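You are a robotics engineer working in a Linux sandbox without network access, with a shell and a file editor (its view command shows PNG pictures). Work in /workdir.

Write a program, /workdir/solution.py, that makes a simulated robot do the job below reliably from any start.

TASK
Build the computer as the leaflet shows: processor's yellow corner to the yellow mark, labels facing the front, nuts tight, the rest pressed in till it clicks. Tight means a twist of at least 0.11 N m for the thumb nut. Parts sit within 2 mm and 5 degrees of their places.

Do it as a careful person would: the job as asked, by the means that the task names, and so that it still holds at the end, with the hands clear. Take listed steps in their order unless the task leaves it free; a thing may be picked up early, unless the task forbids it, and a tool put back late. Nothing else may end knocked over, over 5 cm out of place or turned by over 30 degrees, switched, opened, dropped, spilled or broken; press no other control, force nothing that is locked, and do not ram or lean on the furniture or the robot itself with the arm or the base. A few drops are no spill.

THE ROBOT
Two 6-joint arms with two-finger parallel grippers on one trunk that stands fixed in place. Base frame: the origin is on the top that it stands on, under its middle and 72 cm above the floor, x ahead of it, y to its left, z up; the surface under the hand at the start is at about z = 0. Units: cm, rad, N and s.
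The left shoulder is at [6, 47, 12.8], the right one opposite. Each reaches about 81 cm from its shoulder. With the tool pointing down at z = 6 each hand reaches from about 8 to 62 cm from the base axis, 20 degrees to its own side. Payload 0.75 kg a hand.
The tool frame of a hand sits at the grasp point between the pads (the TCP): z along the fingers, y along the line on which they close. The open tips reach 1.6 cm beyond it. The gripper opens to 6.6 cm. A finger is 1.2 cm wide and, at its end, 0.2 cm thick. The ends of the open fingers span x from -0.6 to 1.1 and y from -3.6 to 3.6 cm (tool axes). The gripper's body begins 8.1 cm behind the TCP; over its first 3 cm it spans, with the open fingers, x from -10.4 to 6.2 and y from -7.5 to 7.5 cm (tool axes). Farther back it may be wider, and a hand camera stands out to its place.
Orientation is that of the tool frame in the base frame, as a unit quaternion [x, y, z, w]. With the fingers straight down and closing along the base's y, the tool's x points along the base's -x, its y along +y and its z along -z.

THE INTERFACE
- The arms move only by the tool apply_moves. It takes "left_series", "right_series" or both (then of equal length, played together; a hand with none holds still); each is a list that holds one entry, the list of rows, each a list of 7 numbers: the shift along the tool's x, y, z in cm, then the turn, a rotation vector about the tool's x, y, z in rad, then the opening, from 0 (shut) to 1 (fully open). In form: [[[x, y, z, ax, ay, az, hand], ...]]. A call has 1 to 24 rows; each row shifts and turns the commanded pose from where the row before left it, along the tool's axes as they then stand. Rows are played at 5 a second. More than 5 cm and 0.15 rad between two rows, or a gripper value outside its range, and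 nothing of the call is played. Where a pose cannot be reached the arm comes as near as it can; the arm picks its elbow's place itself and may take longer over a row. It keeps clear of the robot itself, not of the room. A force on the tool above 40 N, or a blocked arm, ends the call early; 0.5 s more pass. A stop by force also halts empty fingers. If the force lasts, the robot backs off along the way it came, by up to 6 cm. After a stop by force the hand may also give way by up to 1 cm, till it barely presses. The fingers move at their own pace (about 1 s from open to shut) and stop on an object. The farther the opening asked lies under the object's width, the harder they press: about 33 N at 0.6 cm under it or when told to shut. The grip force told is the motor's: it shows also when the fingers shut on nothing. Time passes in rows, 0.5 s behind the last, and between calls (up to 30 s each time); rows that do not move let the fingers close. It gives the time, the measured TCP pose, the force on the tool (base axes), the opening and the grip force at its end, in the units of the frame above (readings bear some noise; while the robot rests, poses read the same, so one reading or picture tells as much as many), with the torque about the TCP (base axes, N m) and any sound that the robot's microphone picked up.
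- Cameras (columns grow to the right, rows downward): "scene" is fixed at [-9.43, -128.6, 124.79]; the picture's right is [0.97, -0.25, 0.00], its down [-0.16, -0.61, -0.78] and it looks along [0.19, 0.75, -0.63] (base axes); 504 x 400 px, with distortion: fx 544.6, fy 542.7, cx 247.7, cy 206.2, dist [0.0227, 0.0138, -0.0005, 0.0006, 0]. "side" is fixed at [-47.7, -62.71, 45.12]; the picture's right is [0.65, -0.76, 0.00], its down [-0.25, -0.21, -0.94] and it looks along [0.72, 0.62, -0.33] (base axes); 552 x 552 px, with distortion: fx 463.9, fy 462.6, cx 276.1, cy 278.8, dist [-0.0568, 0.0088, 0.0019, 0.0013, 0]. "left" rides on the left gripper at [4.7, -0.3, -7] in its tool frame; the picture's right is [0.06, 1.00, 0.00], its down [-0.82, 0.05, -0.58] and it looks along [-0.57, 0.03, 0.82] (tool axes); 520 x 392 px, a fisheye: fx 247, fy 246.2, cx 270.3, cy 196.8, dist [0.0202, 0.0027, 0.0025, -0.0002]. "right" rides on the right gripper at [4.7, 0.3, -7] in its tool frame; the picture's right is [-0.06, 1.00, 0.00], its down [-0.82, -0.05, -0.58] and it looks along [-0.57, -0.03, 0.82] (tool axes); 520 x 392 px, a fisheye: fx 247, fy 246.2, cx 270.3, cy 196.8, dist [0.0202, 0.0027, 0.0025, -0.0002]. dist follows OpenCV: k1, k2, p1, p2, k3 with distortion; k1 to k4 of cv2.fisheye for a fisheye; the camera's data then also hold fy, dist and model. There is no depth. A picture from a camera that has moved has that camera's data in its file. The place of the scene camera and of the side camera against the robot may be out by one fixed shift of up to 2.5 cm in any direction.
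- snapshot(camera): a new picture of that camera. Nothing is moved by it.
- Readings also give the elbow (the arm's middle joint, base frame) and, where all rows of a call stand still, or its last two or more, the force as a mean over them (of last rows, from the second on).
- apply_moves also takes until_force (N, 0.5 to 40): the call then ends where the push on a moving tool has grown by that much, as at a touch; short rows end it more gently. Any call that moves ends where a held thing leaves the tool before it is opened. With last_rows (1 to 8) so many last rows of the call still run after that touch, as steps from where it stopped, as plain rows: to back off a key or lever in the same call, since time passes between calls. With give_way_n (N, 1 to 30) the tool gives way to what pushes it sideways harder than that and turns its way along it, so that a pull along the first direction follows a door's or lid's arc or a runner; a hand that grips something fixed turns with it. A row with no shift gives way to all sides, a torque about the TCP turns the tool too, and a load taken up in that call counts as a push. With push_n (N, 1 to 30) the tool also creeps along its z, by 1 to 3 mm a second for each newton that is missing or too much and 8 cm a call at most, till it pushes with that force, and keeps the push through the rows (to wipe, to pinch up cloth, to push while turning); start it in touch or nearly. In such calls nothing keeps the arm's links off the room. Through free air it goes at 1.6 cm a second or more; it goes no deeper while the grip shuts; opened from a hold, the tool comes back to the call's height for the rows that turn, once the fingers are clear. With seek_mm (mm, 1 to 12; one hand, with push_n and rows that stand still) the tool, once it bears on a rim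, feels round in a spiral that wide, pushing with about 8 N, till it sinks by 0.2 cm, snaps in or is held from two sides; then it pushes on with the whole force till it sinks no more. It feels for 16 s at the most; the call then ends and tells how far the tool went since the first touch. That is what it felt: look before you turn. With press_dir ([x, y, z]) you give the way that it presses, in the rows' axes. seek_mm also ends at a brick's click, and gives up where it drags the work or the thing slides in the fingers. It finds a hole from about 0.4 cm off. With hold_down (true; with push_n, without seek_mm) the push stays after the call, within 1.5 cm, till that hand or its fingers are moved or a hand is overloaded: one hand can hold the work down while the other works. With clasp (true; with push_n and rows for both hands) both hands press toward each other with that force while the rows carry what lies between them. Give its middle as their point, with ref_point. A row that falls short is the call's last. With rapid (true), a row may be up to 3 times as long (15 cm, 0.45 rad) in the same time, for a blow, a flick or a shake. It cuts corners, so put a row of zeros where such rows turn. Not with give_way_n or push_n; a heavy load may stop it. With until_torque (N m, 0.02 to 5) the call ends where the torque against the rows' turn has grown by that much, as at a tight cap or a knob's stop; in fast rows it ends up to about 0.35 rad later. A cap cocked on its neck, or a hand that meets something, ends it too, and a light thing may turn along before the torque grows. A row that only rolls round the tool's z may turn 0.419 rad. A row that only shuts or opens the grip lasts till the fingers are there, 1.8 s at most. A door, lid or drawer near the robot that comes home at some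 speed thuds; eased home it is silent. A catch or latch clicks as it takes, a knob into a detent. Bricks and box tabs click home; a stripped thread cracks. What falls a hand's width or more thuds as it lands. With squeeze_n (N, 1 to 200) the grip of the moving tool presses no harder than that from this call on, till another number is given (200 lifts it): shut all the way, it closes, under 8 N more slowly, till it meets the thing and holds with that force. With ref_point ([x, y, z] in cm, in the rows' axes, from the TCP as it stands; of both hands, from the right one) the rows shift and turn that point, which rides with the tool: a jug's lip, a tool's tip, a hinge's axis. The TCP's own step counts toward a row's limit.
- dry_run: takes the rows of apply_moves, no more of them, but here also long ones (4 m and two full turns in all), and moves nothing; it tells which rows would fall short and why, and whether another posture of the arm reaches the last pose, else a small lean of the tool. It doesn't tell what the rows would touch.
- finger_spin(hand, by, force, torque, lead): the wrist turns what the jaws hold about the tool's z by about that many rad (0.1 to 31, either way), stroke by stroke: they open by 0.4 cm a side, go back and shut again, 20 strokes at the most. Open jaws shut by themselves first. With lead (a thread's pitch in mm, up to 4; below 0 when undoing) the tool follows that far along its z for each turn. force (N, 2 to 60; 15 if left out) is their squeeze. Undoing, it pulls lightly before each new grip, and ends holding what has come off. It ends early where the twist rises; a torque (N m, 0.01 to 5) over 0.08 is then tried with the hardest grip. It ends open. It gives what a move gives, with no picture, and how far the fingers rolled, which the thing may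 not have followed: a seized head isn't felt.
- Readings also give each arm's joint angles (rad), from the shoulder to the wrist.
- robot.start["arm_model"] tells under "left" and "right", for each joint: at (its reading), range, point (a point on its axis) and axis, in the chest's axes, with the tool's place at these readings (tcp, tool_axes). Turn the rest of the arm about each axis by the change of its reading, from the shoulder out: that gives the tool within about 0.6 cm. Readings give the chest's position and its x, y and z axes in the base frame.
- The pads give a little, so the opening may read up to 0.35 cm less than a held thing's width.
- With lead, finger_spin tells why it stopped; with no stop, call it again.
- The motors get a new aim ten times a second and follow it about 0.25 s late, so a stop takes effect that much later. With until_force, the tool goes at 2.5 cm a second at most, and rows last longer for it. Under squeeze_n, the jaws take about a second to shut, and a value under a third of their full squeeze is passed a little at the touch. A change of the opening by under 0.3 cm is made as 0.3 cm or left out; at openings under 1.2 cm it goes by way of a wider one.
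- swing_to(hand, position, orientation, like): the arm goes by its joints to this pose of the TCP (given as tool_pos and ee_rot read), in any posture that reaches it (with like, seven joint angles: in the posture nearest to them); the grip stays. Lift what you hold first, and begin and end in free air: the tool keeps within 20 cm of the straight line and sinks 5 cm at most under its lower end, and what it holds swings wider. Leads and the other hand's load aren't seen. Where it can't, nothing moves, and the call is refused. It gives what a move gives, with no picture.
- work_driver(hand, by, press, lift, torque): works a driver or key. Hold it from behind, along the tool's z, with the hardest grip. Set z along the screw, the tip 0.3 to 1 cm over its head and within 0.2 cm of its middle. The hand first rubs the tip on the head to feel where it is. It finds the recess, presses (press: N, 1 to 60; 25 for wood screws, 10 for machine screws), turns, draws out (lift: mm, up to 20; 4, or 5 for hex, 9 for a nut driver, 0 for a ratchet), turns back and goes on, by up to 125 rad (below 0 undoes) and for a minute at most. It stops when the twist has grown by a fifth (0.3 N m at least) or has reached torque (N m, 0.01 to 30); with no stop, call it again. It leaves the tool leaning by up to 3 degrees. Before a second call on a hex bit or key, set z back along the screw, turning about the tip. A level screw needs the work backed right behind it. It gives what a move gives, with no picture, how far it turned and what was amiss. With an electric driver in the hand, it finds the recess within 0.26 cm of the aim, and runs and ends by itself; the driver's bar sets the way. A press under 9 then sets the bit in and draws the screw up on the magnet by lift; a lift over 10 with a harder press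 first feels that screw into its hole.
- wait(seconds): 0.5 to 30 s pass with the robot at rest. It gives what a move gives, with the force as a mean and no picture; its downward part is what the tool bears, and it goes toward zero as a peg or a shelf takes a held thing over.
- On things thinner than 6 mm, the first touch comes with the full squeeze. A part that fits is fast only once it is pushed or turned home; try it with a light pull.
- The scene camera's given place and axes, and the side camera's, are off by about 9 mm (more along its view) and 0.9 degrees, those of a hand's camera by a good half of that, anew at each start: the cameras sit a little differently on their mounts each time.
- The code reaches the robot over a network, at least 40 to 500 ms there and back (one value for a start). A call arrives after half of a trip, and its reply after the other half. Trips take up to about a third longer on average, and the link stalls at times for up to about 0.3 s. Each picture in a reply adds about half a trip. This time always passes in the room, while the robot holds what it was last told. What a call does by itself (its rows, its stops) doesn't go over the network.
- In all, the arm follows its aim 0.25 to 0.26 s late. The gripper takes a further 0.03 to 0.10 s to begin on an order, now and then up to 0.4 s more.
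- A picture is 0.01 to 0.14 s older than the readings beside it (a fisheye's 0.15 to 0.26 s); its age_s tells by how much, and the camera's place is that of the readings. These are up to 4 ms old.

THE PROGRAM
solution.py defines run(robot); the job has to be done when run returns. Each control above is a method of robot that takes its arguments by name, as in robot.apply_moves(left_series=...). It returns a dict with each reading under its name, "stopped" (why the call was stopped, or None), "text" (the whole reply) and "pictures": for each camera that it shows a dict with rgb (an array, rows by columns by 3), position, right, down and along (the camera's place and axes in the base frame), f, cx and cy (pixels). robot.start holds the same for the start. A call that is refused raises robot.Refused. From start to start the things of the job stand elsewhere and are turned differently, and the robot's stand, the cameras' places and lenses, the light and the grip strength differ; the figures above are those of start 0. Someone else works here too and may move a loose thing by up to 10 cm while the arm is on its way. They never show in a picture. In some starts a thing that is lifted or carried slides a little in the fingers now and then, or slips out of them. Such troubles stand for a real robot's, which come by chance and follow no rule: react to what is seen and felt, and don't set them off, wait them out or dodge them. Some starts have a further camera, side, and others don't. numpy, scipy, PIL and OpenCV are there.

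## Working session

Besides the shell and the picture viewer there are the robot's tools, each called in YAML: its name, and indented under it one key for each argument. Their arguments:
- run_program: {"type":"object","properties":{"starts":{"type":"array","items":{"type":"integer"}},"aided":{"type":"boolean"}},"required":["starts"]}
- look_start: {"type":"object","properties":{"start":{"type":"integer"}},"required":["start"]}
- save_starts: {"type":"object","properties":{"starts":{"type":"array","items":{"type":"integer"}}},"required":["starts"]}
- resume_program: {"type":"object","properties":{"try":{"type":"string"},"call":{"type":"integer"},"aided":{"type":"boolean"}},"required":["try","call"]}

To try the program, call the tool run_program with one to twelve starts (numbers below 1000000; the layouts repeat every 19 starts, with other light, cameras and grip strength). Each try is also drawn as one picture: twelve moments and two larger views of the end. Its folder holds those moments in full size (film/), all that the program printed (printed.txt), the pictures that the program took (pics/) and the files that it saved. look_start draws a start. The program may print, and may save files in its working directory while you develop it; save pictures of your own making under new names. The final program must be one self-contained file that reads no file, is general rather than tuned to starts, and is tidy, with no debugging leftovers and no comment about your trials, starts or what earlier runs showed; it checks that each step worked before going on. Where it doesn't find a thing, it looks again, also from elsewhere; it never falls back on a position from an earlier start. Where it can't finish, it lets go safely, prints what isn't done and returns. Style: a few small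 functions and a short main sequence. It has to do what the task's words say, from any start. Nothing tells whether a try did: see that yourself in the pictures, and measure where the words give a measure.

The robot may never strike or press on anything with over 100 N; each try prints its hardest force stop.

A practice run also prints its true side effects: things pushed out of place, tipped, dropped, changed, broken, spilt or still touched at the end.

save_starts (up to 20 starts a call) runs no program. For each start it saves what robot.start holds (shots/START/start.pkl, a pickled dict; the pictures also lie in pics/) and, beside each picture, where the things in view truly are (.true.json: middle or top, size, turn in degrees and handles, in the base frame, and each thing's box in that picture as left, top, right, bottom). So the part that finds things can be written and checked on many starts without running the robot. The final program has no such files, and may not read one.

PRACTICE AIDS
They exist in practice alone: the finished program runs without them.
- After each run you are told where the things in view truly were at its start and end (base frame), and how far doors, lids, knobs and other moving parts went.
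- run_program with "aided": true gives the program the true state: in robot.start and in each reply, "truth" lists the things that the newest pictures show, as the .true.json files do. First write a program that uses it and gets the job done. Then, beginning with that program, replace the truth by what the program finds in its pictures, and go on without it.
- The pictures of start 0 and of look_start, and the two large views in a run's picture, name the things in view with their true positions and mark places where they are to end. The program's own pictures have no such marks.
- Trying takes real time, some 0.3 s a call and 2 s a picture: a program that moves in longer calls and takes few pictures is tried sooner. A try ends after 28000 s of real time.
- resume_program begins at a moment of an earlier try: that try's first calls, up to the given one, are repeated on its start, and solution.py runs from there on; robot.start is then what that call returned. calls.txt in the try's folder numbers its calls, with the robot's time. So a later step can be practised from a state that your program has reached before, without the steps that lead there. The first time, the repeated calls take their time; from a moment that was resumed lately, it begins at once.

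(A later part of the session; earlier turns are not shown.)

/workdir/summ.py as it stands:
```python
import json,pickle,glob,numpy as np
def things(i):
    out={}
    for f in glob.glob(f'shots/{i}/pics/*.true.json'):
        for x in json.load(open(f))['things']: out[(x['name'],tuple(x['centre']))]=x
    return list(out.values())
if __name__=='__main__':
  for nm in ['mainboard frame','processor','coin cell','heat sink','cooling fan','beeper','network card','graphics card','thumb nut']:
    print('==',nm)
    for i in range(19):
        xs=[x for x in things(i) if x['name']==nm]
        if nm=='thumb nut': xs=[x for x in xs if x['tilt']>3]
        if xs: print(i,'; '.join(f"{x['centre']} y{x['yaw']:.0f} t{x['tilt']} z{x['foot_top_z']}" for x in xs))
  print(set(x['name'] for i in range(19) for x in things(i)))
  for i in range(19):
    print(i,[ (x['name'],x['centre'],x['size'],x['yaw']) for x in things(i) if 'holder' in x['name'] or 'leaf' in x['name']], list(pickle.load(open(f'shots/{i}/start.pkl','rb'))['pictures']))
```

run_program:
  starts: [0]
  aided: true

```text
start 0: the program ran to its end; ended at 22 s after 28 calls; force stops 0; side effects: none; picture: runs/003_start0/film.png
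truly, at the start (base frame, cm): processor middle [23.2, -18.5, 1.5], turned -13.0 degrees; heat sink middle [45.1, -31.8, 1.8], turned -60.0 degrees; thumb nut middle [29.3, -16.8, 2.6], turned -93.0 degrees; thumb nut middle [29.2, -20.3, 2.6], turned -93.0 degrees; thumb nut middle [29.0, -23.8, 2.6], turned -93.0 degrees; thumb nut middle [28.8, -27.3, 2.6], turned -93.0 degrees; cooling fan middle [9.3, -20.4, 0.8], turned -150.0 degrees; memory stick middle [27.7, 35.3, 2.3], turned 0.0 degrees; memory stick middle [27.7, 30.8, 2.3], turned 0.0 degrees; graphics card middle [27.8, 45.5, 4.1], turned -90.0 degrees; network card middle [24.3, 41.4, 1.7], turned 160.0 degrees; disk drive middle [32.6, -31.5, 5.6], turned -93.0 degrees; disk drive middle [37.2, -31.7, 5.6], turned -93.0 degrees; coin cell middle [22.9, -23.3, 1.5], turned -93.0 degrees; beeper middle [14.6, -30.2, 0.6], turned 24.0 degrees; mainboard frame middle [28.8, 4.0, 2.5], turned -90.0 degrees
truly, at the end (base frame, cm): processor middle [23.2, -18.5, 1.5], turned -13.0 degrees; heat sink middle [45.1, -31.8, 1.8], turned -60.0 degrees; thumb nut middle [29.3, -16.8, 2.6], turned -93.0 degrees; thumb nut middle [29.2, -20.3, 2.6], turned -93.0 degrees; thumb nut middle [29.0, -23.8, 2.6], turned -93.0 degrees; thumb nut middle [28.8, -27.3, 2.6], turned -93.0 degrees; cooling fan middle [9.3, -20.4, 0.8], turned -150.0 degrees; memory stick middle [27.7, 35.3, 2.3], turned 0.0 degrees; memory stick middle [27.7, 30.8, 2.3], turned 0.0 degrees; graphics card middle [27.8, 45.5, 4.1], turned -90.0 degrees; network card middle [24.3, 41.4, 1.7], turned 160.0 degrees; disk drive middle [32.6, -31.5, 5.6], turned -93.0 degrees; disk drive middle [37.2, -31.7, 5.6], turned -93.0 degrees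; coin cell middle [22.9, -23.3, 1.5], turned -93.0 degrees; beeper middle [14.6, -30.2, 0.6], turned 24.0 degrees; card holder middle [27.7, 38.1, 1.3], turned -90.0 degrees
 -0.23, 0.02]
left_grip_width: 6.59
left_grip_force: 0.0
left_joint angles: [0.977, 0.625, 0.0, 0.553, 0.0, 1.96, 0.981]
left_elbow: [18.5, 28.49, 33.71]
right_tool_pos: [33.55, -24.84, 26.02]
right_ee_rot: [-0.001, 1.0, -0.003, -0.005]
right_contact_force: [1.7, 1.6, 1.1]
right_wrist_torque: [-0.19, 0.08, 0.0]
right_grip_width: 6.59
right_grip_force: 0.1
right_joint angles: [0.675, -0.005, 0.0, 1.47, 0.002, 1.689, 0.674]
right_elbow: [10.5, -43.39, 42.8]
left joints allow a turn about the tool's z of: [4.014, -1.92]
chest position: [0.01, -0.0, 12.81]
chest axes: [[1.0, 0.0, 0.0], [0.0, 1.0, 0.0], [0.0, 0.0, 1.0]]
snap 0.46 ['left'] None
taken
dict_keys(['stopped', 'text', 'taken', 'truth', 'pictures'])
move 0.27 cmd [45. 16. 26.] got [44.88, 15.74, 25.31] [-0.001, 0.979, 0.003, 0.205] [14.0, -13.6, 6.1] None [] 2.8
snap 0.34 ['left'] None
move 0.2 cmd [42. 16. 19.] got [42.03, 15.65, 18.44] [-0.001, 0.978, 0.003, 0.209] [11.3, -12.3, 2.9] None [] 4.1
snap 0.33 ['left'] None
move 0.19 cmd [39. 16. 13.] got [38.95, 15.85, 12.63] [-0.002, 0.978, 0.004, 0.21] [8.7, -11.2, 0.0] None [] 5.3
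snap 0.39 ['left'] None
move 0.32 cmd [45.  4. 26.] got [44.66, 4.66, 25.45] [-0.001, 0.977, 0.0, 0.214] [-5.4, 9.5, -4.3] None [] 7.6
snap 0.31 ['left'] None
move 0.22 cmd [42.  4. 19.] got [41.81, 4.06, 17.74] [0.001, 0.978, 0.005, 0.211] [11.8, -19.9, 3.6] None [] 9.0
snap 0.32 ['left'] None
move 0.19 cmd [39.  4. 13.] got [38.55, 4.46, 11.56] [0.0, 0.978, 0.008, 0.21] [10.3, -17.2, 0.3] None [] 10.3
snap 0.34 ['left'] None
move 0.23 cmd [45. -6. 26.] got [41.72, -0.96, 19.69] [0.002, 0.976, 0.0, 0.216] [-2.9, 5.8, -0.6] None [] 11.8
snap 0.38 ['left'] None
move 0.21 cmd [42. -6. 19.] got [38.77, -0.85, 11.46] [0.002, 0.978, 0.008, 0.211] [11.4, -22.6, 0.7] None [] 13.2
snap 0.32 ['left'] None
move 0.19 cmd [39. -6. 13.] got [35.98, -0.81, 5.64] [0.0, 0.977, 0.008, 0.212] [7.1, -16.6, -1.8] None [] 14.4
snap 0.32 ['left'] None
move 0.27 cmd [30.  4. 20.] got [26.97, 8.75, 12.89] [-0.002, 1.0, 0.003, 0.002] [5.7, -12.8, -0.5] None [] 16.3
snap 0.33 ['left'] None
move 0.19 cmd [26.  4. 15.] got [23.07, 9.05, 9.09] [0.003, 0.987, -0.009, -0.163] [-0.4, -0.1, 3.2] None [] 17.6
snap 0.39 ['left'] None
move 0.43 cmd [28. 38. 20.] got [24.88, 43.1, 13.46] [-0.001, 0.985, -0.01, -0.171] [8.7, -1.4, -0.6] None [] 20.6
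snap 0.34 ['left'] None
move 0.2 cmd [ 30. -25.  20.] got [30.26, -24.77, 20.36] [0.0, 0.986, 0.004, -0.165] [-1.1, 0.4, 1.9] None [] 21.9
snap 0.33 ['right'] None
```

```bash
cd /workdir; ls runs/003_start0 runs/003_start0/*/; head -c 1500 runs/003_start0/printed.txt; cat runs/003_start0/calls.txt | head -5; cat > mont.py <<'E'
import sys
from PIL import Image
def mont(files,out,cols=3,scale=1.0,rot=True,crop=None):
    ims=[Image.open(f).convert('RGB') for f in files]
    if rot: ims=[im.rotate(180) for im in ims]
    if crop: ims=[im.crop(crop) for im in ims]
    ims=[im.resize((int(im.width*scale),int(im.height*scale)),Image.BICUBIC) for im in ims]
    W=max(i.width for i in ims);H=max(i.height for i in ims)
    cols=min(cols,len(ims))
    m=Image.new('RGB',(W*cols,H*((len(ims)+cols-1)//cols)))
    for i,im in enumerate(ims): m.paste(im,((i%cols)*W,(i//cols)*H))
    m.save(out)
E
python3 -c "
from mont import *;import glob
f=sorted(glob.glob('runs/003_start0/pics/*_left.png'));print(f)
mont(f[2:8],'tmp/m.png',3,1.25)
"
```

```text
runs/003_start0:
calls.txt
film
film.png
pics
printed.txt
solution.py

runs/003_start0/film/:
00_0s.png
01_0s.png
02_5s.png
03_5s.png
04_5s.png
05_12s.png
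06_12s.png
07_18s.png
08_18s.png
09_18s.png
10_22s.png
11_22s.png

runs/003_start0/pics/:
000_left.json
000_left.png
000_right.json
000_right.png
000_scene.json
000_scene.png
000_side.json
000_side.png
002_left.json
002_left.png
004_left.json
004_left.png
006_left.json
006_left.png
009_left.json
009_left.png
011_left.json
011_left.png
013_left.json
013_left.png
015_left.json
015_left.png
018_left.json
018_left.png
020_left.json
020_left.png
022_left.json
022_left.png
024_left.json
024_left.png
027_left.json
027_left.png
029_left.json
029_left.png
031_right.json
031_right.png
/workdir/runs/003_start0 2 ['Refused', 'start']
move 0.17 cmd [34.  5. 25.] got [34.06, 5.42, 25.18] [-0.002, 1.0, -0.002, 0.002] [-11.1, 16.9, -10.9] None [] 1.0
t: 1.0
left_tool_pos: [34.06, 5.42, 25.18]
left_ee_rot: [-0.002, 1.0, -0.002, 0.002]
left_contact_force: [-11.1, 16.9, -10.9]
left_wrist_torque: [-0.13, -0.23, 0.02]
left_grip_width: 6.59
left_grip_force: 0.0
left_joint angles: [0.977, 0.625, 0.0, 0.553, 0.0, 1.96, 0.981]
left_elbow: [18.5, 28.49, 33.71]
right_tool_pos: [33.55, -24.84, 26.02]
right_ee_rot: [-0.001, 1.0, -0.003, -0.005]
right_contact_force: [1.7, 1.6, 1.1]
right_wrist_torque: [-0.19, 0.08, 0.0]
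right_grip_width: 6.59
right_grip_force: 0.1
right_joint angles: [0.675, -0.005, 0.0, 1.47, 0.002, 1.689, 0.674]
right_elbow: [10.5, -43.39, 42.8]
left joints allow a turn about the tool's z of: [4.014, -1.92]
chest position: [0.01, -0.0, 12.81]
chest axes: [[1.0, 0.0, 0.0], [0.0, 1.0, 0.0], [0.0, 0.0, 1.0]]
snap 0.46 ['left'] None
taken
dict_keys(['stopped', 'text', 'taken', 'truth', 'pictures'])
move 0.27 cmd [45. 16. 26.] got [44.88, 15.74, 25.31] [-0.001, 0.979, 0.003, 0.205] [14.0, -13.6, 6.1] None [] 2.8
snap 0.34 ['left'] None
move 0.2 cmd [42. 16. 19.] got [42.03, 15.65, 18.44] [-0.001, 0.978, 0.003, 0.209] [11.3, -12.3, 2.9] None [] 4.1
snap 0.33 ['left'] None
move 0.19 cmd [39. 16. 13.] got [38.95, 15.85, 12.63] [-0.002, 0.978, 0.004, 0.21] [8.7, -11.2, 0.0] None [] 5.3
snap 0.39 ['left'] None
move 0.32 cmd [45.  4. 26.] got [44.66, 4.66, 25.45] [-0.1 1.0 s apply_moves
2 1.0 s snapshot
3 2.8 s apply_moves
4 2.9 s snapshot
5 4.1 s apply_moves
['runs/003_start0/pics/000_left.png', 'runs/003_start0/pics/002_left.png', 'runs/003_start0/pics/004_left.png', 'runs/003_start0/pics/006_left.png', 'runs/003_start0/pics/009_left.png', 'runs/003_start0/pics/011_left.png', 'runs/003_start0/pics/013_left.png', 'runs/003_start0/pics/015_left.png', 'runs/003_start0/pics/018_left.png', 'runs/003_start0/pics/020_left.png', 'runs/003_start0/pics/022_left.png', 'runs/003_start0/pics/024_left.png', 'runs/003_start0/pics/027_left.png', 'runs/003_start0/pics/029_left.png']
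```

View /workdir/tmp/m.png

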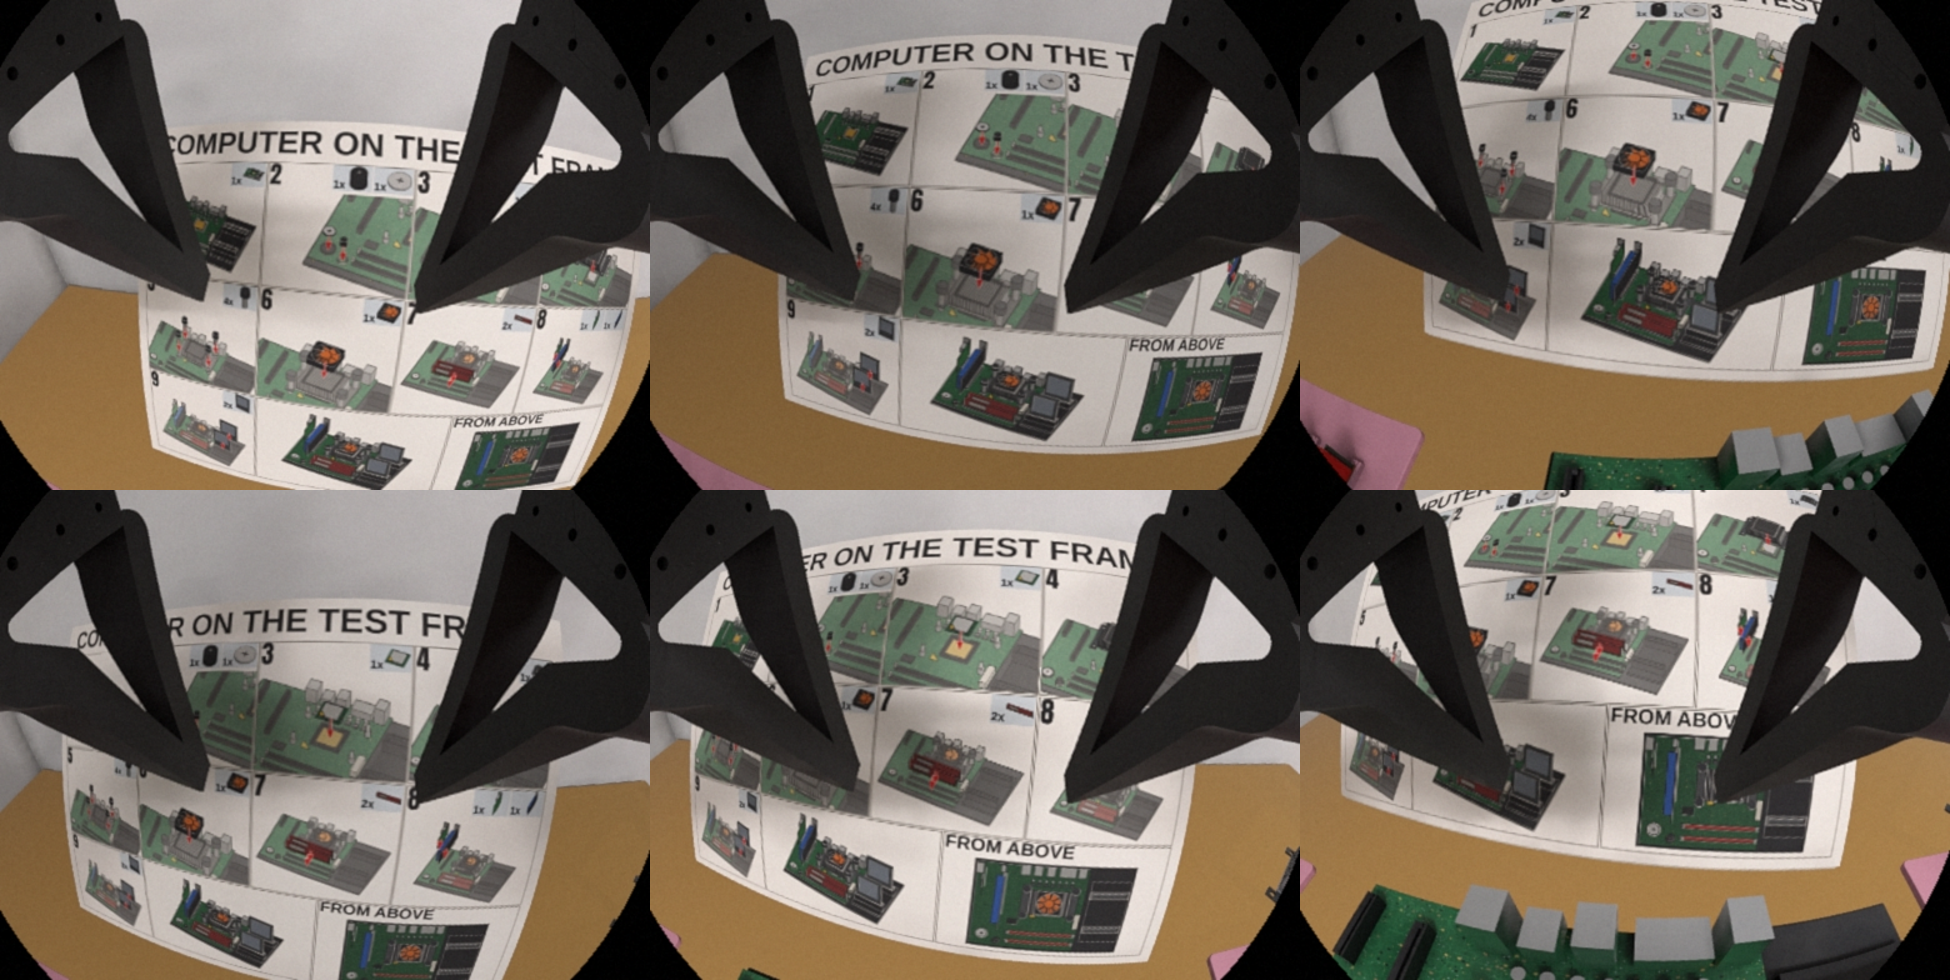

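```bash
cd /workdir; python3 -c "
from mont import *;import glob
d='runs/003_start0/pics/'
mont([d+'024_left.png',d+'027_left.png',d+'029_left.png',d+'031_right.png'],'tmp/m.png',2,1.8)
"
```

```text
(no output)
```

View /workdir/tmp/m.png

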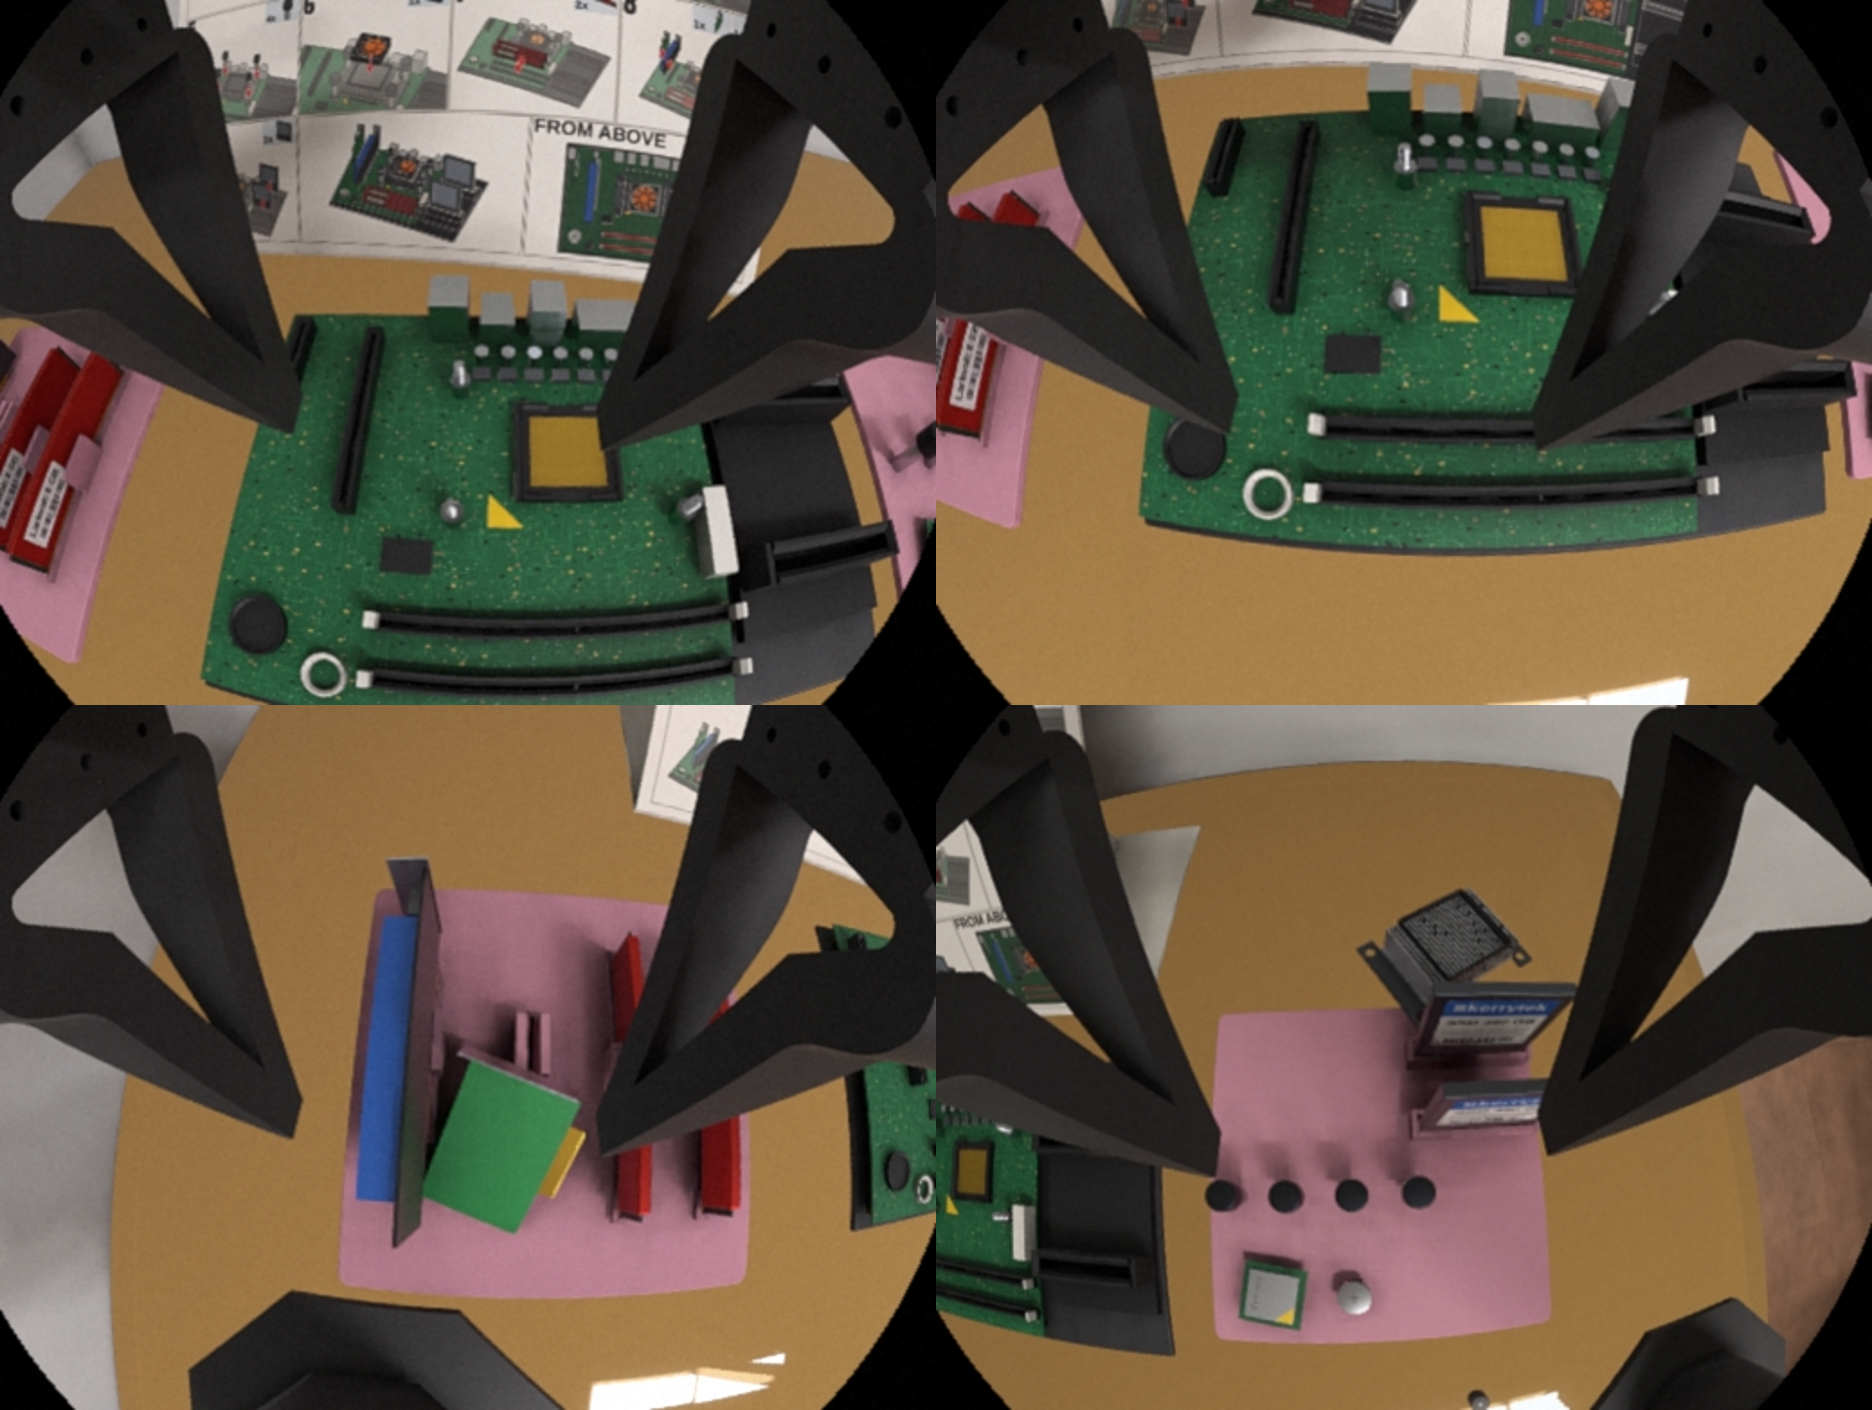

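View /workdir/runs/003_start0/film.png

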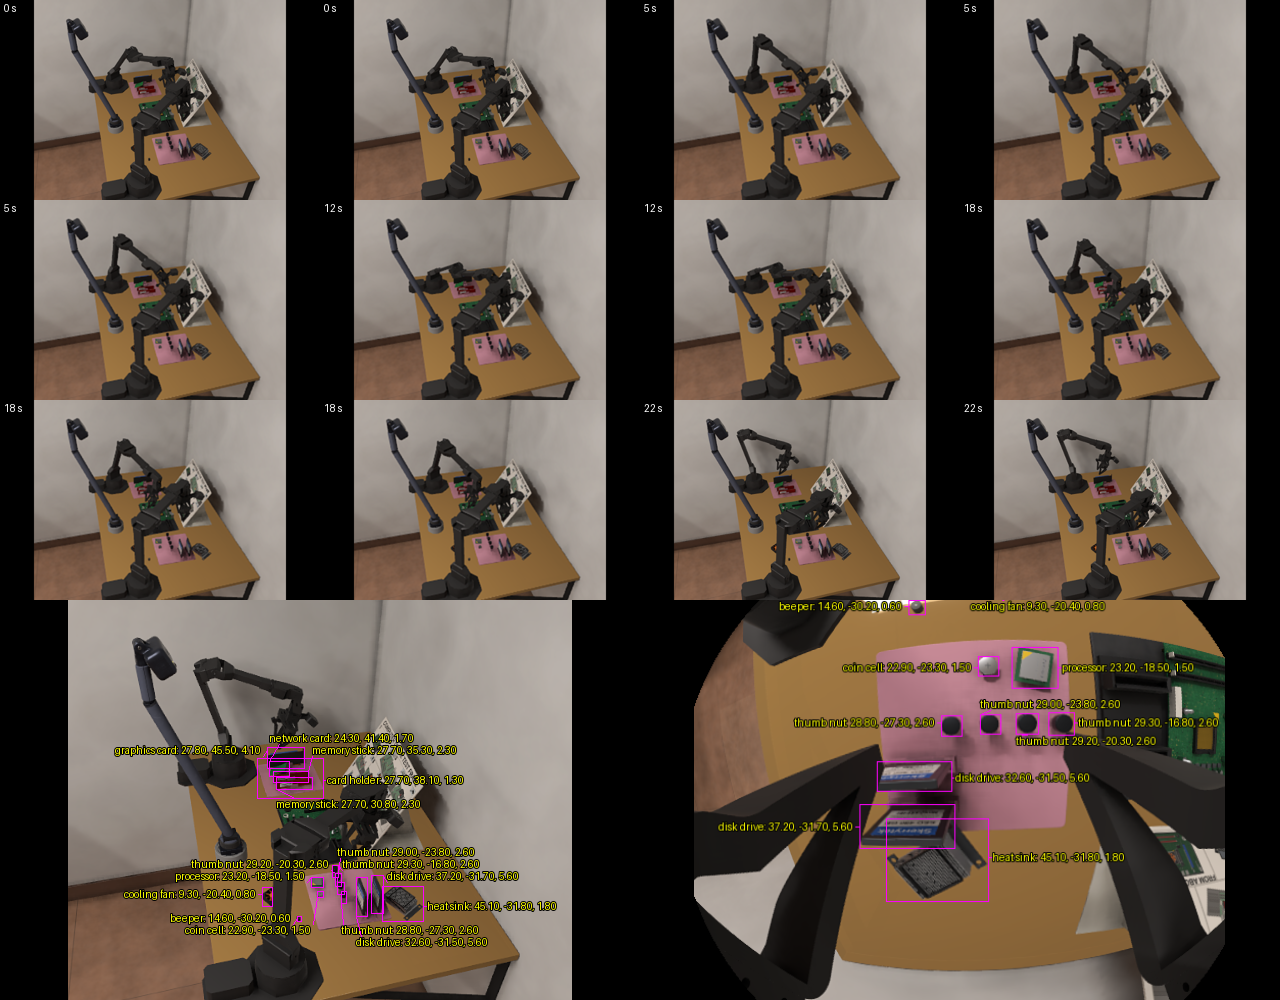

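```bash
cd /workdir
mkdir -p dev; cat > dev/base0.py <<'E'
import numpy as np, time, pickle, os
from scipy.spatial.transform import Rotation as Rot
def T(R=np.eye(3),p=(0,0,0)):
    M=np.eye(4);M[:3,:3]=R;M[:3,3]=p;return M
def inv(M): return T(M[:3,:3].T,-M[:3,:3].T@M[:3,3])
def rot(ax,deg): return Rot.from_euler(ax,deg,degrees=True).as_matrix()
DOWN=np.diag([-1.,1,-1])
def down(yaw=0.0,pitch=0.0,roll=0.0): return rot('z',yaw)@rot('y',pitch)@rot('x',roll)@DOWN
def read(r,side): return T(Rot.from_quat(r[side+'_ee_rot']).as_matrix(),r[side+'_tool_pos'])
def campose(p): return T(np.array([p['right'],p['down'],p['along']]).T,p['position'])
class Rec:
    def __init__(s,robot): s.r=robot;s.last=robot.start;s.log=[];s.shots=[]
    def call(s,name,**k):
        r=getattr(s.r,name)(**k)
        if 't' in r: s.last=r
        s.log.append((name,k,{a:b for a,b in r.items() if a!='pictures'}))
        return r
    def swing(s,side,M,like=None):
        k={} if like is None else dict(like=like)
        try:
            s.call('swing_to',hand=side,position=[float(x) for x in M[:3,3]],orientation=[float(x) for x in Rot.from_matrix(M[:3,:3]).as_quat()],**k);return True
        except s.r.Refused as e:
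            print('refused',np.round(M[:3,3],1),str(e)[:150]);return False
    def go(s,side,M,g=1.0,step=3.0,**k):
        A=read(s.last,side);R=A[:3,:3];rv=Rot.from_matrix(R.T@M[:3,:3]).as_rotvec();d=M[:3,3]-A[:3,3]
        n=max(1,int(np.ceil(max(np.linalg.norm(d)/step,np.linalg.norm(rv)/0.14))));rows=[]
        for i in range(n):
            rows.append([float(x) for x in list(R.T@d/n)+list(rv/n)+[g]]);R=R@Rot.from_rotvec(rv/n).as_matrix()
        for i in range(0,n,24): r=s.call('apply_moves',**{side+'_series':[rows[i:i+24]]},**k)
        return r
    def snap(s,side,tag=''):
        s.call('wait',seconds=0.5)
        r=s.call('snapshot',camera=side)
        s.shots.append(dict(pic=r['pictures'][side],side=side,tag=tag,read={a:b for a,b in s.last.items() if a!='pictures'},truth=r.get('truth')))
    def save(s): pickle.dump(dict(log=s.log,shots=s.shots,start=s.r.start),open('data.pkl','wb'))
def view(target,dist,yaw,pitch):
    """tool pose whose camera axis passes a little above target"""
    R=down(yaw,pitch); cam=np.array([4.7,0,-7.]); d=np.array([-0.35,0,0.937])
    return T(R,np.array(target)-R@(cam+d*dist))
E
cat > exp.py <<'E'
def run(robot):
    s=Rec(robot); rng=np.random.default_rng(1)
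    s.go('right',T(down(),(25,-45,28))); s.go('left',T(down(),(28,20,25)))
    bx,by=33.8,4
    for side,sg in (('left',1),('right',-1)):
        for i in range(45):
            for _ in range(100):
                tg=np.array([bx+rng.uniform(-9,9),by+rng.uniform(-14,14),1.2])
                M=view(tg,rng.uniform(15,27),-sg*50+rng.uniform(-100,100),rng.uniform(-15,35))
                w=M[:3,3]-20*M[:3,2]
                body=M[:3,3]-10*M[:3,2]
                if np.linalg.norm(w-[6,47*sg,12.8])<58 and M[2,3]>8.5 and max(M[0,3],body[0]+5,w[0]+4)<47 and body[2]>16: break
            up=read(s.last,side); 
            if up[2,3]<15: up[2,3]=15; s.go(side,up)
            hi=M.copy(); hi[2,3]=max(15,hi[2,3])
            s.go(side,hi); r=s.go(side,M)
            print(side,i,np.round(M[:3,3],1),r[side+'_tool_pos'],r['stopped'],r[side+'_joint angles'])
            s.snap(side,'board')
        up=read(s.last,side); up[2,3]=25; s.go(side,up)
        s.go(side,T(down(),(25,45*sg,28)))
        if side=='left': s.go('right',T(down(),(28,-15,25)))
    s.save()
E
cat dev/base0.py exp.py > solution.py
```

```text
(no output)
```

run_program:
  starts: [3]
  aided: true

```text
start 3: the program ran to its end; ended at 626 s after 425 calls; force stops 0; side effects: none; picture: runs/004_start3/film.png
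truly, at the start (base frame, cm): processor middle [27.3, -19.5, 1.5], turned -10.0 degrees; heat sink middle [8.0, -21.2, 1.7], turned 41.0 degrees; thumb nut middle [33.3, -17.5, 2.6], turned -90.0 degrees; thumb nut middle [33.3, -21.0, 2.6], turned -90.0 degrees; thumb nut middle [33.3, -24.5, 2.6], turned -90.0 degrees; thumb nut middle [33.3, -28.0, 2.6], turned -90.0 degrees; cooling fan middle [58.5, -23.3, 0.8], turned 94.0 degrees; memory stick middle [30.5, 35.3, 2.3], turned -19.0 degrees; memory stick middle [29.1, 31.0, 2.3], turned -19.0 degrees; graphics card middle [33.7, 44.9, 4.1], turned -109.0 degrees; network card middle [26.8, 42.2, 1.0], turned -51.0 degrees; disk drive middle [37.3, -32.0, 5.6], turned -90.0 degrees; disk drive middle [41.9, -32.0, 5.6], turned -90.0 degrees; coin cell middle [27.2, -24.3, 1.5], turned -90.0 degrees; beeper middle [22.6, -38.6, 0.6], turned 93.0 degrees; mainboard frame middle [33.8, 4.0, 2.5], turned -90.0 degrees
truly, at the end (base frame, cm): processor middle [27.3, -19.5, 1.5], turned -10.0 degrees; heat sink middle [8.0, -21.2, 1.7], turned 41.0 degrees; thumb nut middle [33.3, -17.5, 2.6], turned -90.0 degrees; thumb nut middle [33.3, -21.0, 2.6], turned -90.0 degrees; thumb nut middle [33.3, -24.5, 2.6], turned -90.0 degrees; thumb nut middle [33.3, -28.0, 2.6], turned -90.0 degrees; cooling fan middle [58.5, -23.3, 0.8], turned 94.0 degrees; memory stick middle [30.5, 35.3, 2.3], turned -19.0 degrees; memory stick middle [29.1, 31.0, 2.3], turned -19.0 degrees; graphics card middle [33.7, 44.9, 4.1], turned -109.0 degrees; network card middle [26.8, 42.2, 1.0], turned -51.0 degrees; disk drive middle [37.3, -32.0, 5.6], turned -90.0 degrees; disk drive middle [41.9, -32.0, 5.6], turned -90.0 degrees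; coin cell middle [27.2, -24.3, 1.5], turned -90.0 degrees; beeper middle [22.6, -38.6, 0.6], turned 93.0 degrees; card holder middle [31.4, 38.0, 1.3], turned -109.0 degrees
66, -4.32, 17.31] None [1.056, 0.414, 0.0, 1.183, -0.065, 1.431, 0.513]
right 21 [28.  -5.4 12.7] [28.01, -5.54, 13.48] None [1.094, 0.407, 0.0, 1.318, -0.028, 1.421, -1.105]
right 22 [34.4 -0.5 11.3] [34.27, -0.24, 11.67] None [0.965, 0.602, 0.0, 1.07, 0.175, 1.332, -0.937]
right 23 [28.7 -6.2 19.2] [28.61, -6.23, 19.22] None [1.075, 0.487, 0.0, 1.0, -0.026, 1.784, -0.216]
right 24 [22.1 -0.3 18. ] [22.15, -0.43, 18.65] None [1.232, 0.489, 0.0, 1.011, 0.012, 1.641, 1.056]
right 25 [36.4 -5.9 14.5] [36.49, -5.86, 14.13] None [0.929, 0.569, 0.0, 1.028, 0.012, 1.543, -0.885]
right 26 [23.  -1.5 17.6] [23.14, -1.48, 17.54] None [1.229, 0.436, 0.0, 1.134, -0.044, 1.543, 0.904]
right 27 [35.5 -9.1 17.5] [35.48, -9.2, 17.82] None [0.927, 0.377, 0.0, 1.22, -0.044, 1.477, 0.702]
right 28 [28.6 -5.9  8.6] [28.52, -5.78, 8.69] None [1.094, 0.456, 0.0, 1.403, -0.058, 1.302, 1.829]
right 29 [28.3 -4.7 11.8] [28.27, -4.71, 12.86] None [1.096, 0.367, 0.0, 1.405, -0.024, 1.267, 0.276]
right 30 [27.6 -7.4 13. ] [27.6, -7.21, 13.78] None [1.068, 0.38, 0.0, 1.349, 0.01, 1.463, 0.12]
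right 31 [ 35.6 -11.   19.4] [35.73, -11.03, 19.54] None [0.913, 0.504, 0.0, 0.965, -0.079, 1.819, -0.471]
right 32 [39.7 -8.5  8.6] [39.71, -8.63, 7.26] None [0.855, 0.843, 0.0, 0.787, -0.016, 1.777, -0.07]
right 33 [29.8 -4.3 10.5] [29.83, -4.27, 10.76] None [1.059, 0.518, 0.0, 1.227, 0.007, 1.429, 0.286]
right 34 [ 26.5 -10.2  16.6] [26.47, -10.22, 16.95] None [1.121, 0.077, 0.0, 1.695, -0.133, 1.148, 0.55]
right 35 [29.   1.   8.5] [29.01, 1.12, 8.94] None [1.124, 0.675, 0.0, 1.014, 0.002, 1.445, 1.508]
right 36 [29.5  4.2 15.1] [29.69, 4.21, 15.05] None [1.211, 0.663, 0.0, 0.857, -0.209, 1.461, 0.913]
right 37 [28.4 -6.1  9. ] [28.41, -6.22, 9.75] None [1.1, 0.613, 0.0, 1.124, -0.073, 1.669, -0.255]
right 38 [27.9 -4.1  8.9] [27.91, -4.05, 10.28] None [1.077, 0.45, 0.0, 1.354, 0.054, 1.306, -1.457]
right 39 [25.2 -1.  12.9] [25.39, -0.86, 13.34] None [1.168, 0.557, 0.0, 1.077, 0.012, 1.55, 0.25]
right 40 [35.9 -7.6  8.7] [35.9, -7.56, 9.71] None [0.972, 0.415, 0.0, 1.445, -0.14, 1.126, 0.798]
right 41 [ 35.3 -13.   16.9] [35.22, -12.83, 17.1] None [0.86, 0.314, 0.0, 1.337, 0.005, 1.484, -0.791]
right 42 [35.8 -9.8 15.1] [35.75, -9.88, 15.25] None [0.894, 0.447, 0.0, 1.192, 0.003, 1.538, 0.192]
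right 43 [25.5 -8.   8.6] [25.4, -7.82, 9.92] None [1.127, 0.316, 0.0, 1.581, -0.038, 1.227, 1.637]
right 44 [21.   2.6 13.5] [20.83, 2.91, 13.97] None [1.34, 0.429, 0.0, 1.286, -0.164, 1.206, 0.658]
```

```bash
cd /workdir; cat > dev/cam0.py <<'E'
import numpy as np, cv2
from base0 import *
def project(pic,P):
    P=np.asarray(P,float);r=np.hypot(P[...,0],P[...,1])+1e-12;t=np.arctan2(r,P[...,2]);k=pic['dist'];t2=t*t
    s=t*(1+t2*(k[0]+t2*(k[1]+t2*(k[2]+t2*k[3]))))/r
    return np.stack([pic['f']*s*P[...,0]+pic['cx'],pic['fy']*s*P[...,1]+pic['cy']],-1)
def rays(pic,uv):
    uv=np.asarray(uv,float);x=(uv[...,0]-pic['cx'])/pic['f'];y=(uv[...,1]-pic['cy'])/pic['fy'];d=np.hypot(x,y)+1e-12;t=d.copy();k=pic['dist']
    for _ in range(8): t2=t*t;t=d/(1+t2*(k[0]+t2*(k[1]+t2*(k[2]+t2*k[3]))))
    return np.stack([np.sin(t)*x/d,np.sin(t)*y/d,np.cos(t)],-1)
def app(M,P): return np.asarray(P,float)@M[:3,:3].T+M[:3,3]
def plane_view(pic,C,origin,u,v,W,H,img=None,interp=cv2.INTER_CUBIC):
    """C camera pose in frame; pixel (i,j)=origin+i*u+j*v"""
    i,j=np.meshgrid(np.arange(W),np.arange(H));P=np.array(origin)+i[...,None]*np.array(u)+j[...,None]*np.array(v)
    uv=project(pic,app(inv(C),P)).astype(np.float32)
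    return cv2.remap(pic['rgb'] if img is None else img,uv[...,0],uv[...,1],interp)
def expm(x): return T(Rot.from_rotvec(x[3:6]).as_matrix(),x[:3])
def logm(M): return np.r_[M[:3,3],Rot.from_matrix(M[:3,:3]).as_rotvec()]
E
cat > dev/sfm.py <<'E'
import sys;sys.path.insert(0,'/workdir/dev')
from cam0 import *
from scipy.optimize import least_squares
from scipy.sparse import lil_matrix
D=pickle.load(open(sys.argv[1]+'/data.pkl','rb'));S=D['shots']
B=T(p=(33.8,4,0));z0=1.2;k=22
sift=cv2.SIFT_create(contrastThreshold=0.02);F=[]
for s in S:
    C=inv(B)@campose(s['pic']);s['C0']=C
    o=plane_view(s['pic'],C,(13,19,z0),(0,-1/k,0),(-1/k,0,0),38*k,26*k)
    f=o.astype(float);green=(f[...,1]>1.25*f[...,0])&(f[...,1]>30)
    m=cv2.erode(cv2.morphologyEx(green.astype(np.uint8),cv2.MORPH_CLOSE,np.ones((7,7),np.uint8)),np.ones((9,9),np.uint8))
    g=np.clip(f[...,0]*0.9+f[...,1]*0.6,0,255).astype(np.uint8)
    kp,de=sift.detectAndCompute(g,m)
    xy=np.array([q.pt for q in kp]).reshape(-1,2);P=np.c_[13-xy[:,1]/k,19-xy[:,0]/k,np.full(len(xy),z0)]
    F.append((P,project(s['pic'],app(inv(C),P)),de))
print([len(f[0]) for f in F])
bf=cv2.BFMatcher();par={}
def find(a):
    while par.setdefault(a,a)!=a: par[a]=par[par[a]];a=par[a]
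    return a
for i in range(len(S)):
    for j in range(i):
        if len(F[i][0])<20 or len(F[j][0])<20: continue
        m=[(a.queryIdx,a.trainIdx) for a,b in bf.knnMatch(F[i][2],F[j][2],k=2) if a.distance<0.75*b.distance]
        m=np.array([(a,b) for a,b in m if np.linalg.norm(F[i][0][a]-F[j][0][b])<5])
        if len(m)<15: continue
        H,ok=cv2.findHomography(F[i][0][m[:,0],:2],F[j][0][m[:,1],:2],cv2.RANSAC,0.05)
        if H is None or ok.sum()<14: continue
        for a,b in m[ok.ravel()>0]: par[find((i,a))]=find((j,b))
tr={}
for a in list(par): tr.setdefault(find(a),[]).append(a)
tr=[t for t in tr.values() if len(set(a for a,_ in t))>=4]
obs=[];X=[]
for n,t in enumerate(tr):
    X.append(np.median([F[i][0][a] for i,a in t],0)[:2]);seen=set()
    for i,a in t:
        if i not in seen: obs.append((i,n,*F[i][1][a]));seen.add(i)
obs=np.array(obs);ci=obs[:,0].astype(int);pi=obs[:,1].astype(int);X=np.array(X);print(len(X),len(obs),np.bincount(ci,minlength=len(S)))
C=np.array([s['C0'] for s in S]);pic=S[0]['pic'];N=len(S)
import scipy.sparse as sp, scipy.sparse.linalg as spl
def proj(C,X):
    P=np.c_[X,np.full(len(X),z0)][pi];return np.einsum('nji,nj->ni',C[ci,:3,:3],P-C[ci,:3,3])
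for it in range(40):
    Pc=proj(C,X);u=project(pic,Pc);r=u-obs[:,2:]
    Jp=np.stack([(project(pic,Pc+1e-5*e)-u)/1e-5 for e in np.eye(3)],-1)
    Jc=np.concatenate([-Jp,np.cross(Jp,Pc[:,None,:])],-1);Jx=np.einsum('nab,ncb->nac',Jp,C[ci,:3,:3])[:,:,:2]
    sc=max(0.4,30*0.7**it);w=1/np.sqrt(1+(r**2).sum(1)/sc**2)
    rows=np.repeat(np.arange(2*len(ci)),8);cols=np.repeat(np.c_[ci[:,None]*6+np.arange(6),6*N+pi[:,None]*2+np.arange(2)],2,0).ravel()
    J=sp.csr_matrix(((np.concatenate([Jc,Jx],-1)*w[:,None,None]).ravel(),(rows,cols)))
    pw=np.tile([.05,.05,.05,.3,.3,.3],N);r0=np.concatenate([logm(inv(s['C0'])@c) for s,c in zip(S,C)])
    A=J.T@J+sp.diags(np.r_[pw**2,np.full(2*len(X),1e-6)]);b=J.T@(r*w[:,None]).ravel()+np.r_[pw**2*r0,np.zeros(2*len(X))]
    d=-spl.spsolve(A.tocsc(),b);C=np.array([c@expm(d[6*i:6*i+6]) for i,c in enumerate(C)]);X=X+d[6*N:].reshape(-1,2)
e=np.linalg.norm(r,axis=1);print('median',np.median(e),(e>1.5).mean())
pickle.dump(dict(C=C,X=X,n=np.bincount(ci[e<1],minlength=N)),open(sys.argv[1]+'/sfm.pkl','wb'))
for s,c in list(zip(S,C))[::6]:
    E=c@inv(s['C0']);print(s['side'],np.round(c[:3,3]-s['C0'][:3,3],2),np.round(np.degrees(logm(E)[3:]),1))
E
time python3 dev/sfm.py runs/004_start3
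```

```text
[1263, 651, 1153, 764, 1413, 444, 503, 669, 891, 568, 506, 745, 617, 570, 987, 783, 1352, 573, 1366, 456, 443, 677, 770, 705, 732, 479, 479, 658, 750, 991, 687, 630, 1028, 420, 772, 1153, 694, 545, 1002, 782, 361, 678, 439, 1057, 960, 377, 643, 1697, 453, 1183, 370, 1270, 584, 814, 182, 1217, 421, 1277, 702, 688, 391, 522, 441, 2042, 1491, 1093, 667, 1311, 1027, 743, 907, 728, 1251, 709, 834, 800, 640, 320, 851, 386, 1776, 1783, 1174, 1136, 1194, 1102, 547, 489, 991, 860]
1420 14462 [274 102 414 151 430  46 104 133 301 149  95 276 229 110 307 209 445 135
 451  52  50 205 271 206 153 112  84 162 236 316 150 182 268  61 260 294
 228 112 297 149  24 240  38 378 333   0  72 183  35 171  18 200  16  56
   0 218   0 108  46 106  20  46  13 381 294 275  88 158  61  43  48  64
 275 124 140  96   4   0 151  14 259 324 220 137 185 232   0  37 227  95]
median 0.192138027053755 0.0053934448900567
left [-0.    0.79 -0.55] [-1.8  2.5  1.9]
left [-0.02  0.89 -0.03] [-1.8  2.6  0.9]
left [ 0.12  0.58 -0.55] [-1.3  2.4  0.9]
left [ 0.06  0.62 -0.55] [-1.3  2.6  1.4]
left [ 0.14  0.8  -1.14] [-0.9  1.8  1.9]
left [ 0.19  0.51 -0.77] [-1.1  2.2  1.1]
left [-0.35  0.73 -0.41] [-1.2  2.7  1.4]
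left [-0.47  1.05 -0.58] [-0.9  2.7  1.7]
right [ 0.11 -1.07 -0.22] [-1.7  2.3  0.3]
right [0. 0. 0.] [-0. -0. -0.]
right [-0.45 -0.45 -0.23] [-2.2  0.8  0.2]
right [ 0.25 -1.05 -0.28] [-1.3  2.4  0.7]
right [-0.04 -0.6  -0.04] [-1.   1.8  0.7]
right [-0.03 -0.65 -0.16] [-1.   2.   0.7]
right [-0.02 -0.58 -0.08] [-1.2  1.9  0.9]
real	1m16.648s
user	1m34.348s
sys	0m2.773s
```

```bash
cd /workdir; cat > dev/ortho.py <<'E'
import sys;sys.path.insert(0,'/workdir/dev')
from cam0 import *
def finger_mask(S):
    a=np.array([s['pic']['rgb'].max(2) for s in S]);m=(np.percentile(a,92,axis=0)<95).astype(np.uint8)
    return cv2.dilate(m,np.ones((7,7),np.uint8))
def mosaic(S,Cs,origin,u,v,W,H,best=7,normal=None,maxang=75):
    masks={sd:finger_mask([s for s in S if s['side']==sd]) for sd in set(s['side'] for s in S)}
    i,j=np.meshgrid(np.arange(W),np.arange(H));P=np.array(origin)+i[...,None]*np.array(u)+j[...,None]*np.array(v)
    n=np.cross(v,u);n=n/np.linalg.norm(n)
    top=np.zeros((best,H,W),np.float32);col=np.zeros((best,H,W,3),np.uint8)
    for s,C in zip(S,Cs):
        if C is None: continue
        uv=project(s['pic'],app(inv(C),P)).astype(np.float32)
        ok=cv2.remap(1-masks[s['side']],uv[...,0],uv[...,1],cv2.INTER_NEAREST)
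        d=C[:3,3]-P;r=np.linalg.norm(d,axis=-1);c=(d@n)/r;sc=(ok*np.clip(c,0,1)**3/r).astype(np.float32)
        im=cv2.remap(s['pic']['rgb'],uv[...,0],uv[...,1],cv2.INTER_CUBIC)
        k=top.argmin(0);m=sc>top.min(0);jj,ii=np.nonzero(m);top[k[m],jj,ii]=sc[m];col[k[m],jj,ii]=im[m]
    return np.median(col,0).astype(np.uint8)
def grid(im,origin,u,v,gamma=0.6,step=1.0,lines=True):
    im=(255*(im/255.)**gamma).astype(np.uint8);o=im.copy();H,W=im.shape[:2]
    for vec,n,hor in ((u,W,0),(v,H,1)):
        a=int(np.argmax(np.abs(vec)));lo,hi=sorted([origin[a],origin[a]+n*vec[a]])
        for t in np.arange(np.ceil(lo/step)*step,hi,step):
            q=int(round((t-origin[a])/vec[a]))
            if hor: cv2.line(o,(0,q),(W if lines else 8,q),(255,255,255),1);cv2.putText(im,f'{t:g}',(2,q-2),0,.4,(255,255,0),1);cv2.putText(o,f'{t:g}',(2,q-2),0,.4,(255,255,0),1)
            else: cv2.line(o,(q,0),(q,H if lines else 8),(255,255,255),1);cv2.putText(im,f'{t:g}',(q+2,10),0,.4,(255,255,0),1);cv2.putText(o,f'{t:g}',(q+2,10),0,.4,(255,255,0),1)
    return cv2.addWeighted(im,.8,o,.2,0)
def save(f,im): cv2.imwrite(f,im[...,::-1])
if __name__=='__main__':
    D=pickle.load(open('runs/004_start3/data.pkl','rb'));S=D['shots'];F=pickle.load(open('runs/004_start3/sfm.pkl','rb'))
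    Cs=[c if n>30 else None for c,n in zip(F['C'],F['n'])];k=50
    a=((11.5,17,1.2),(0,-1/k,0),(-1/k,0,0))
    save('tmp/m.png',grid(mosaic(S,Cs,*a,34*k,23*k,best=3),*a))
E
python3 dev/ortho.py
```

```text
(no output)
```

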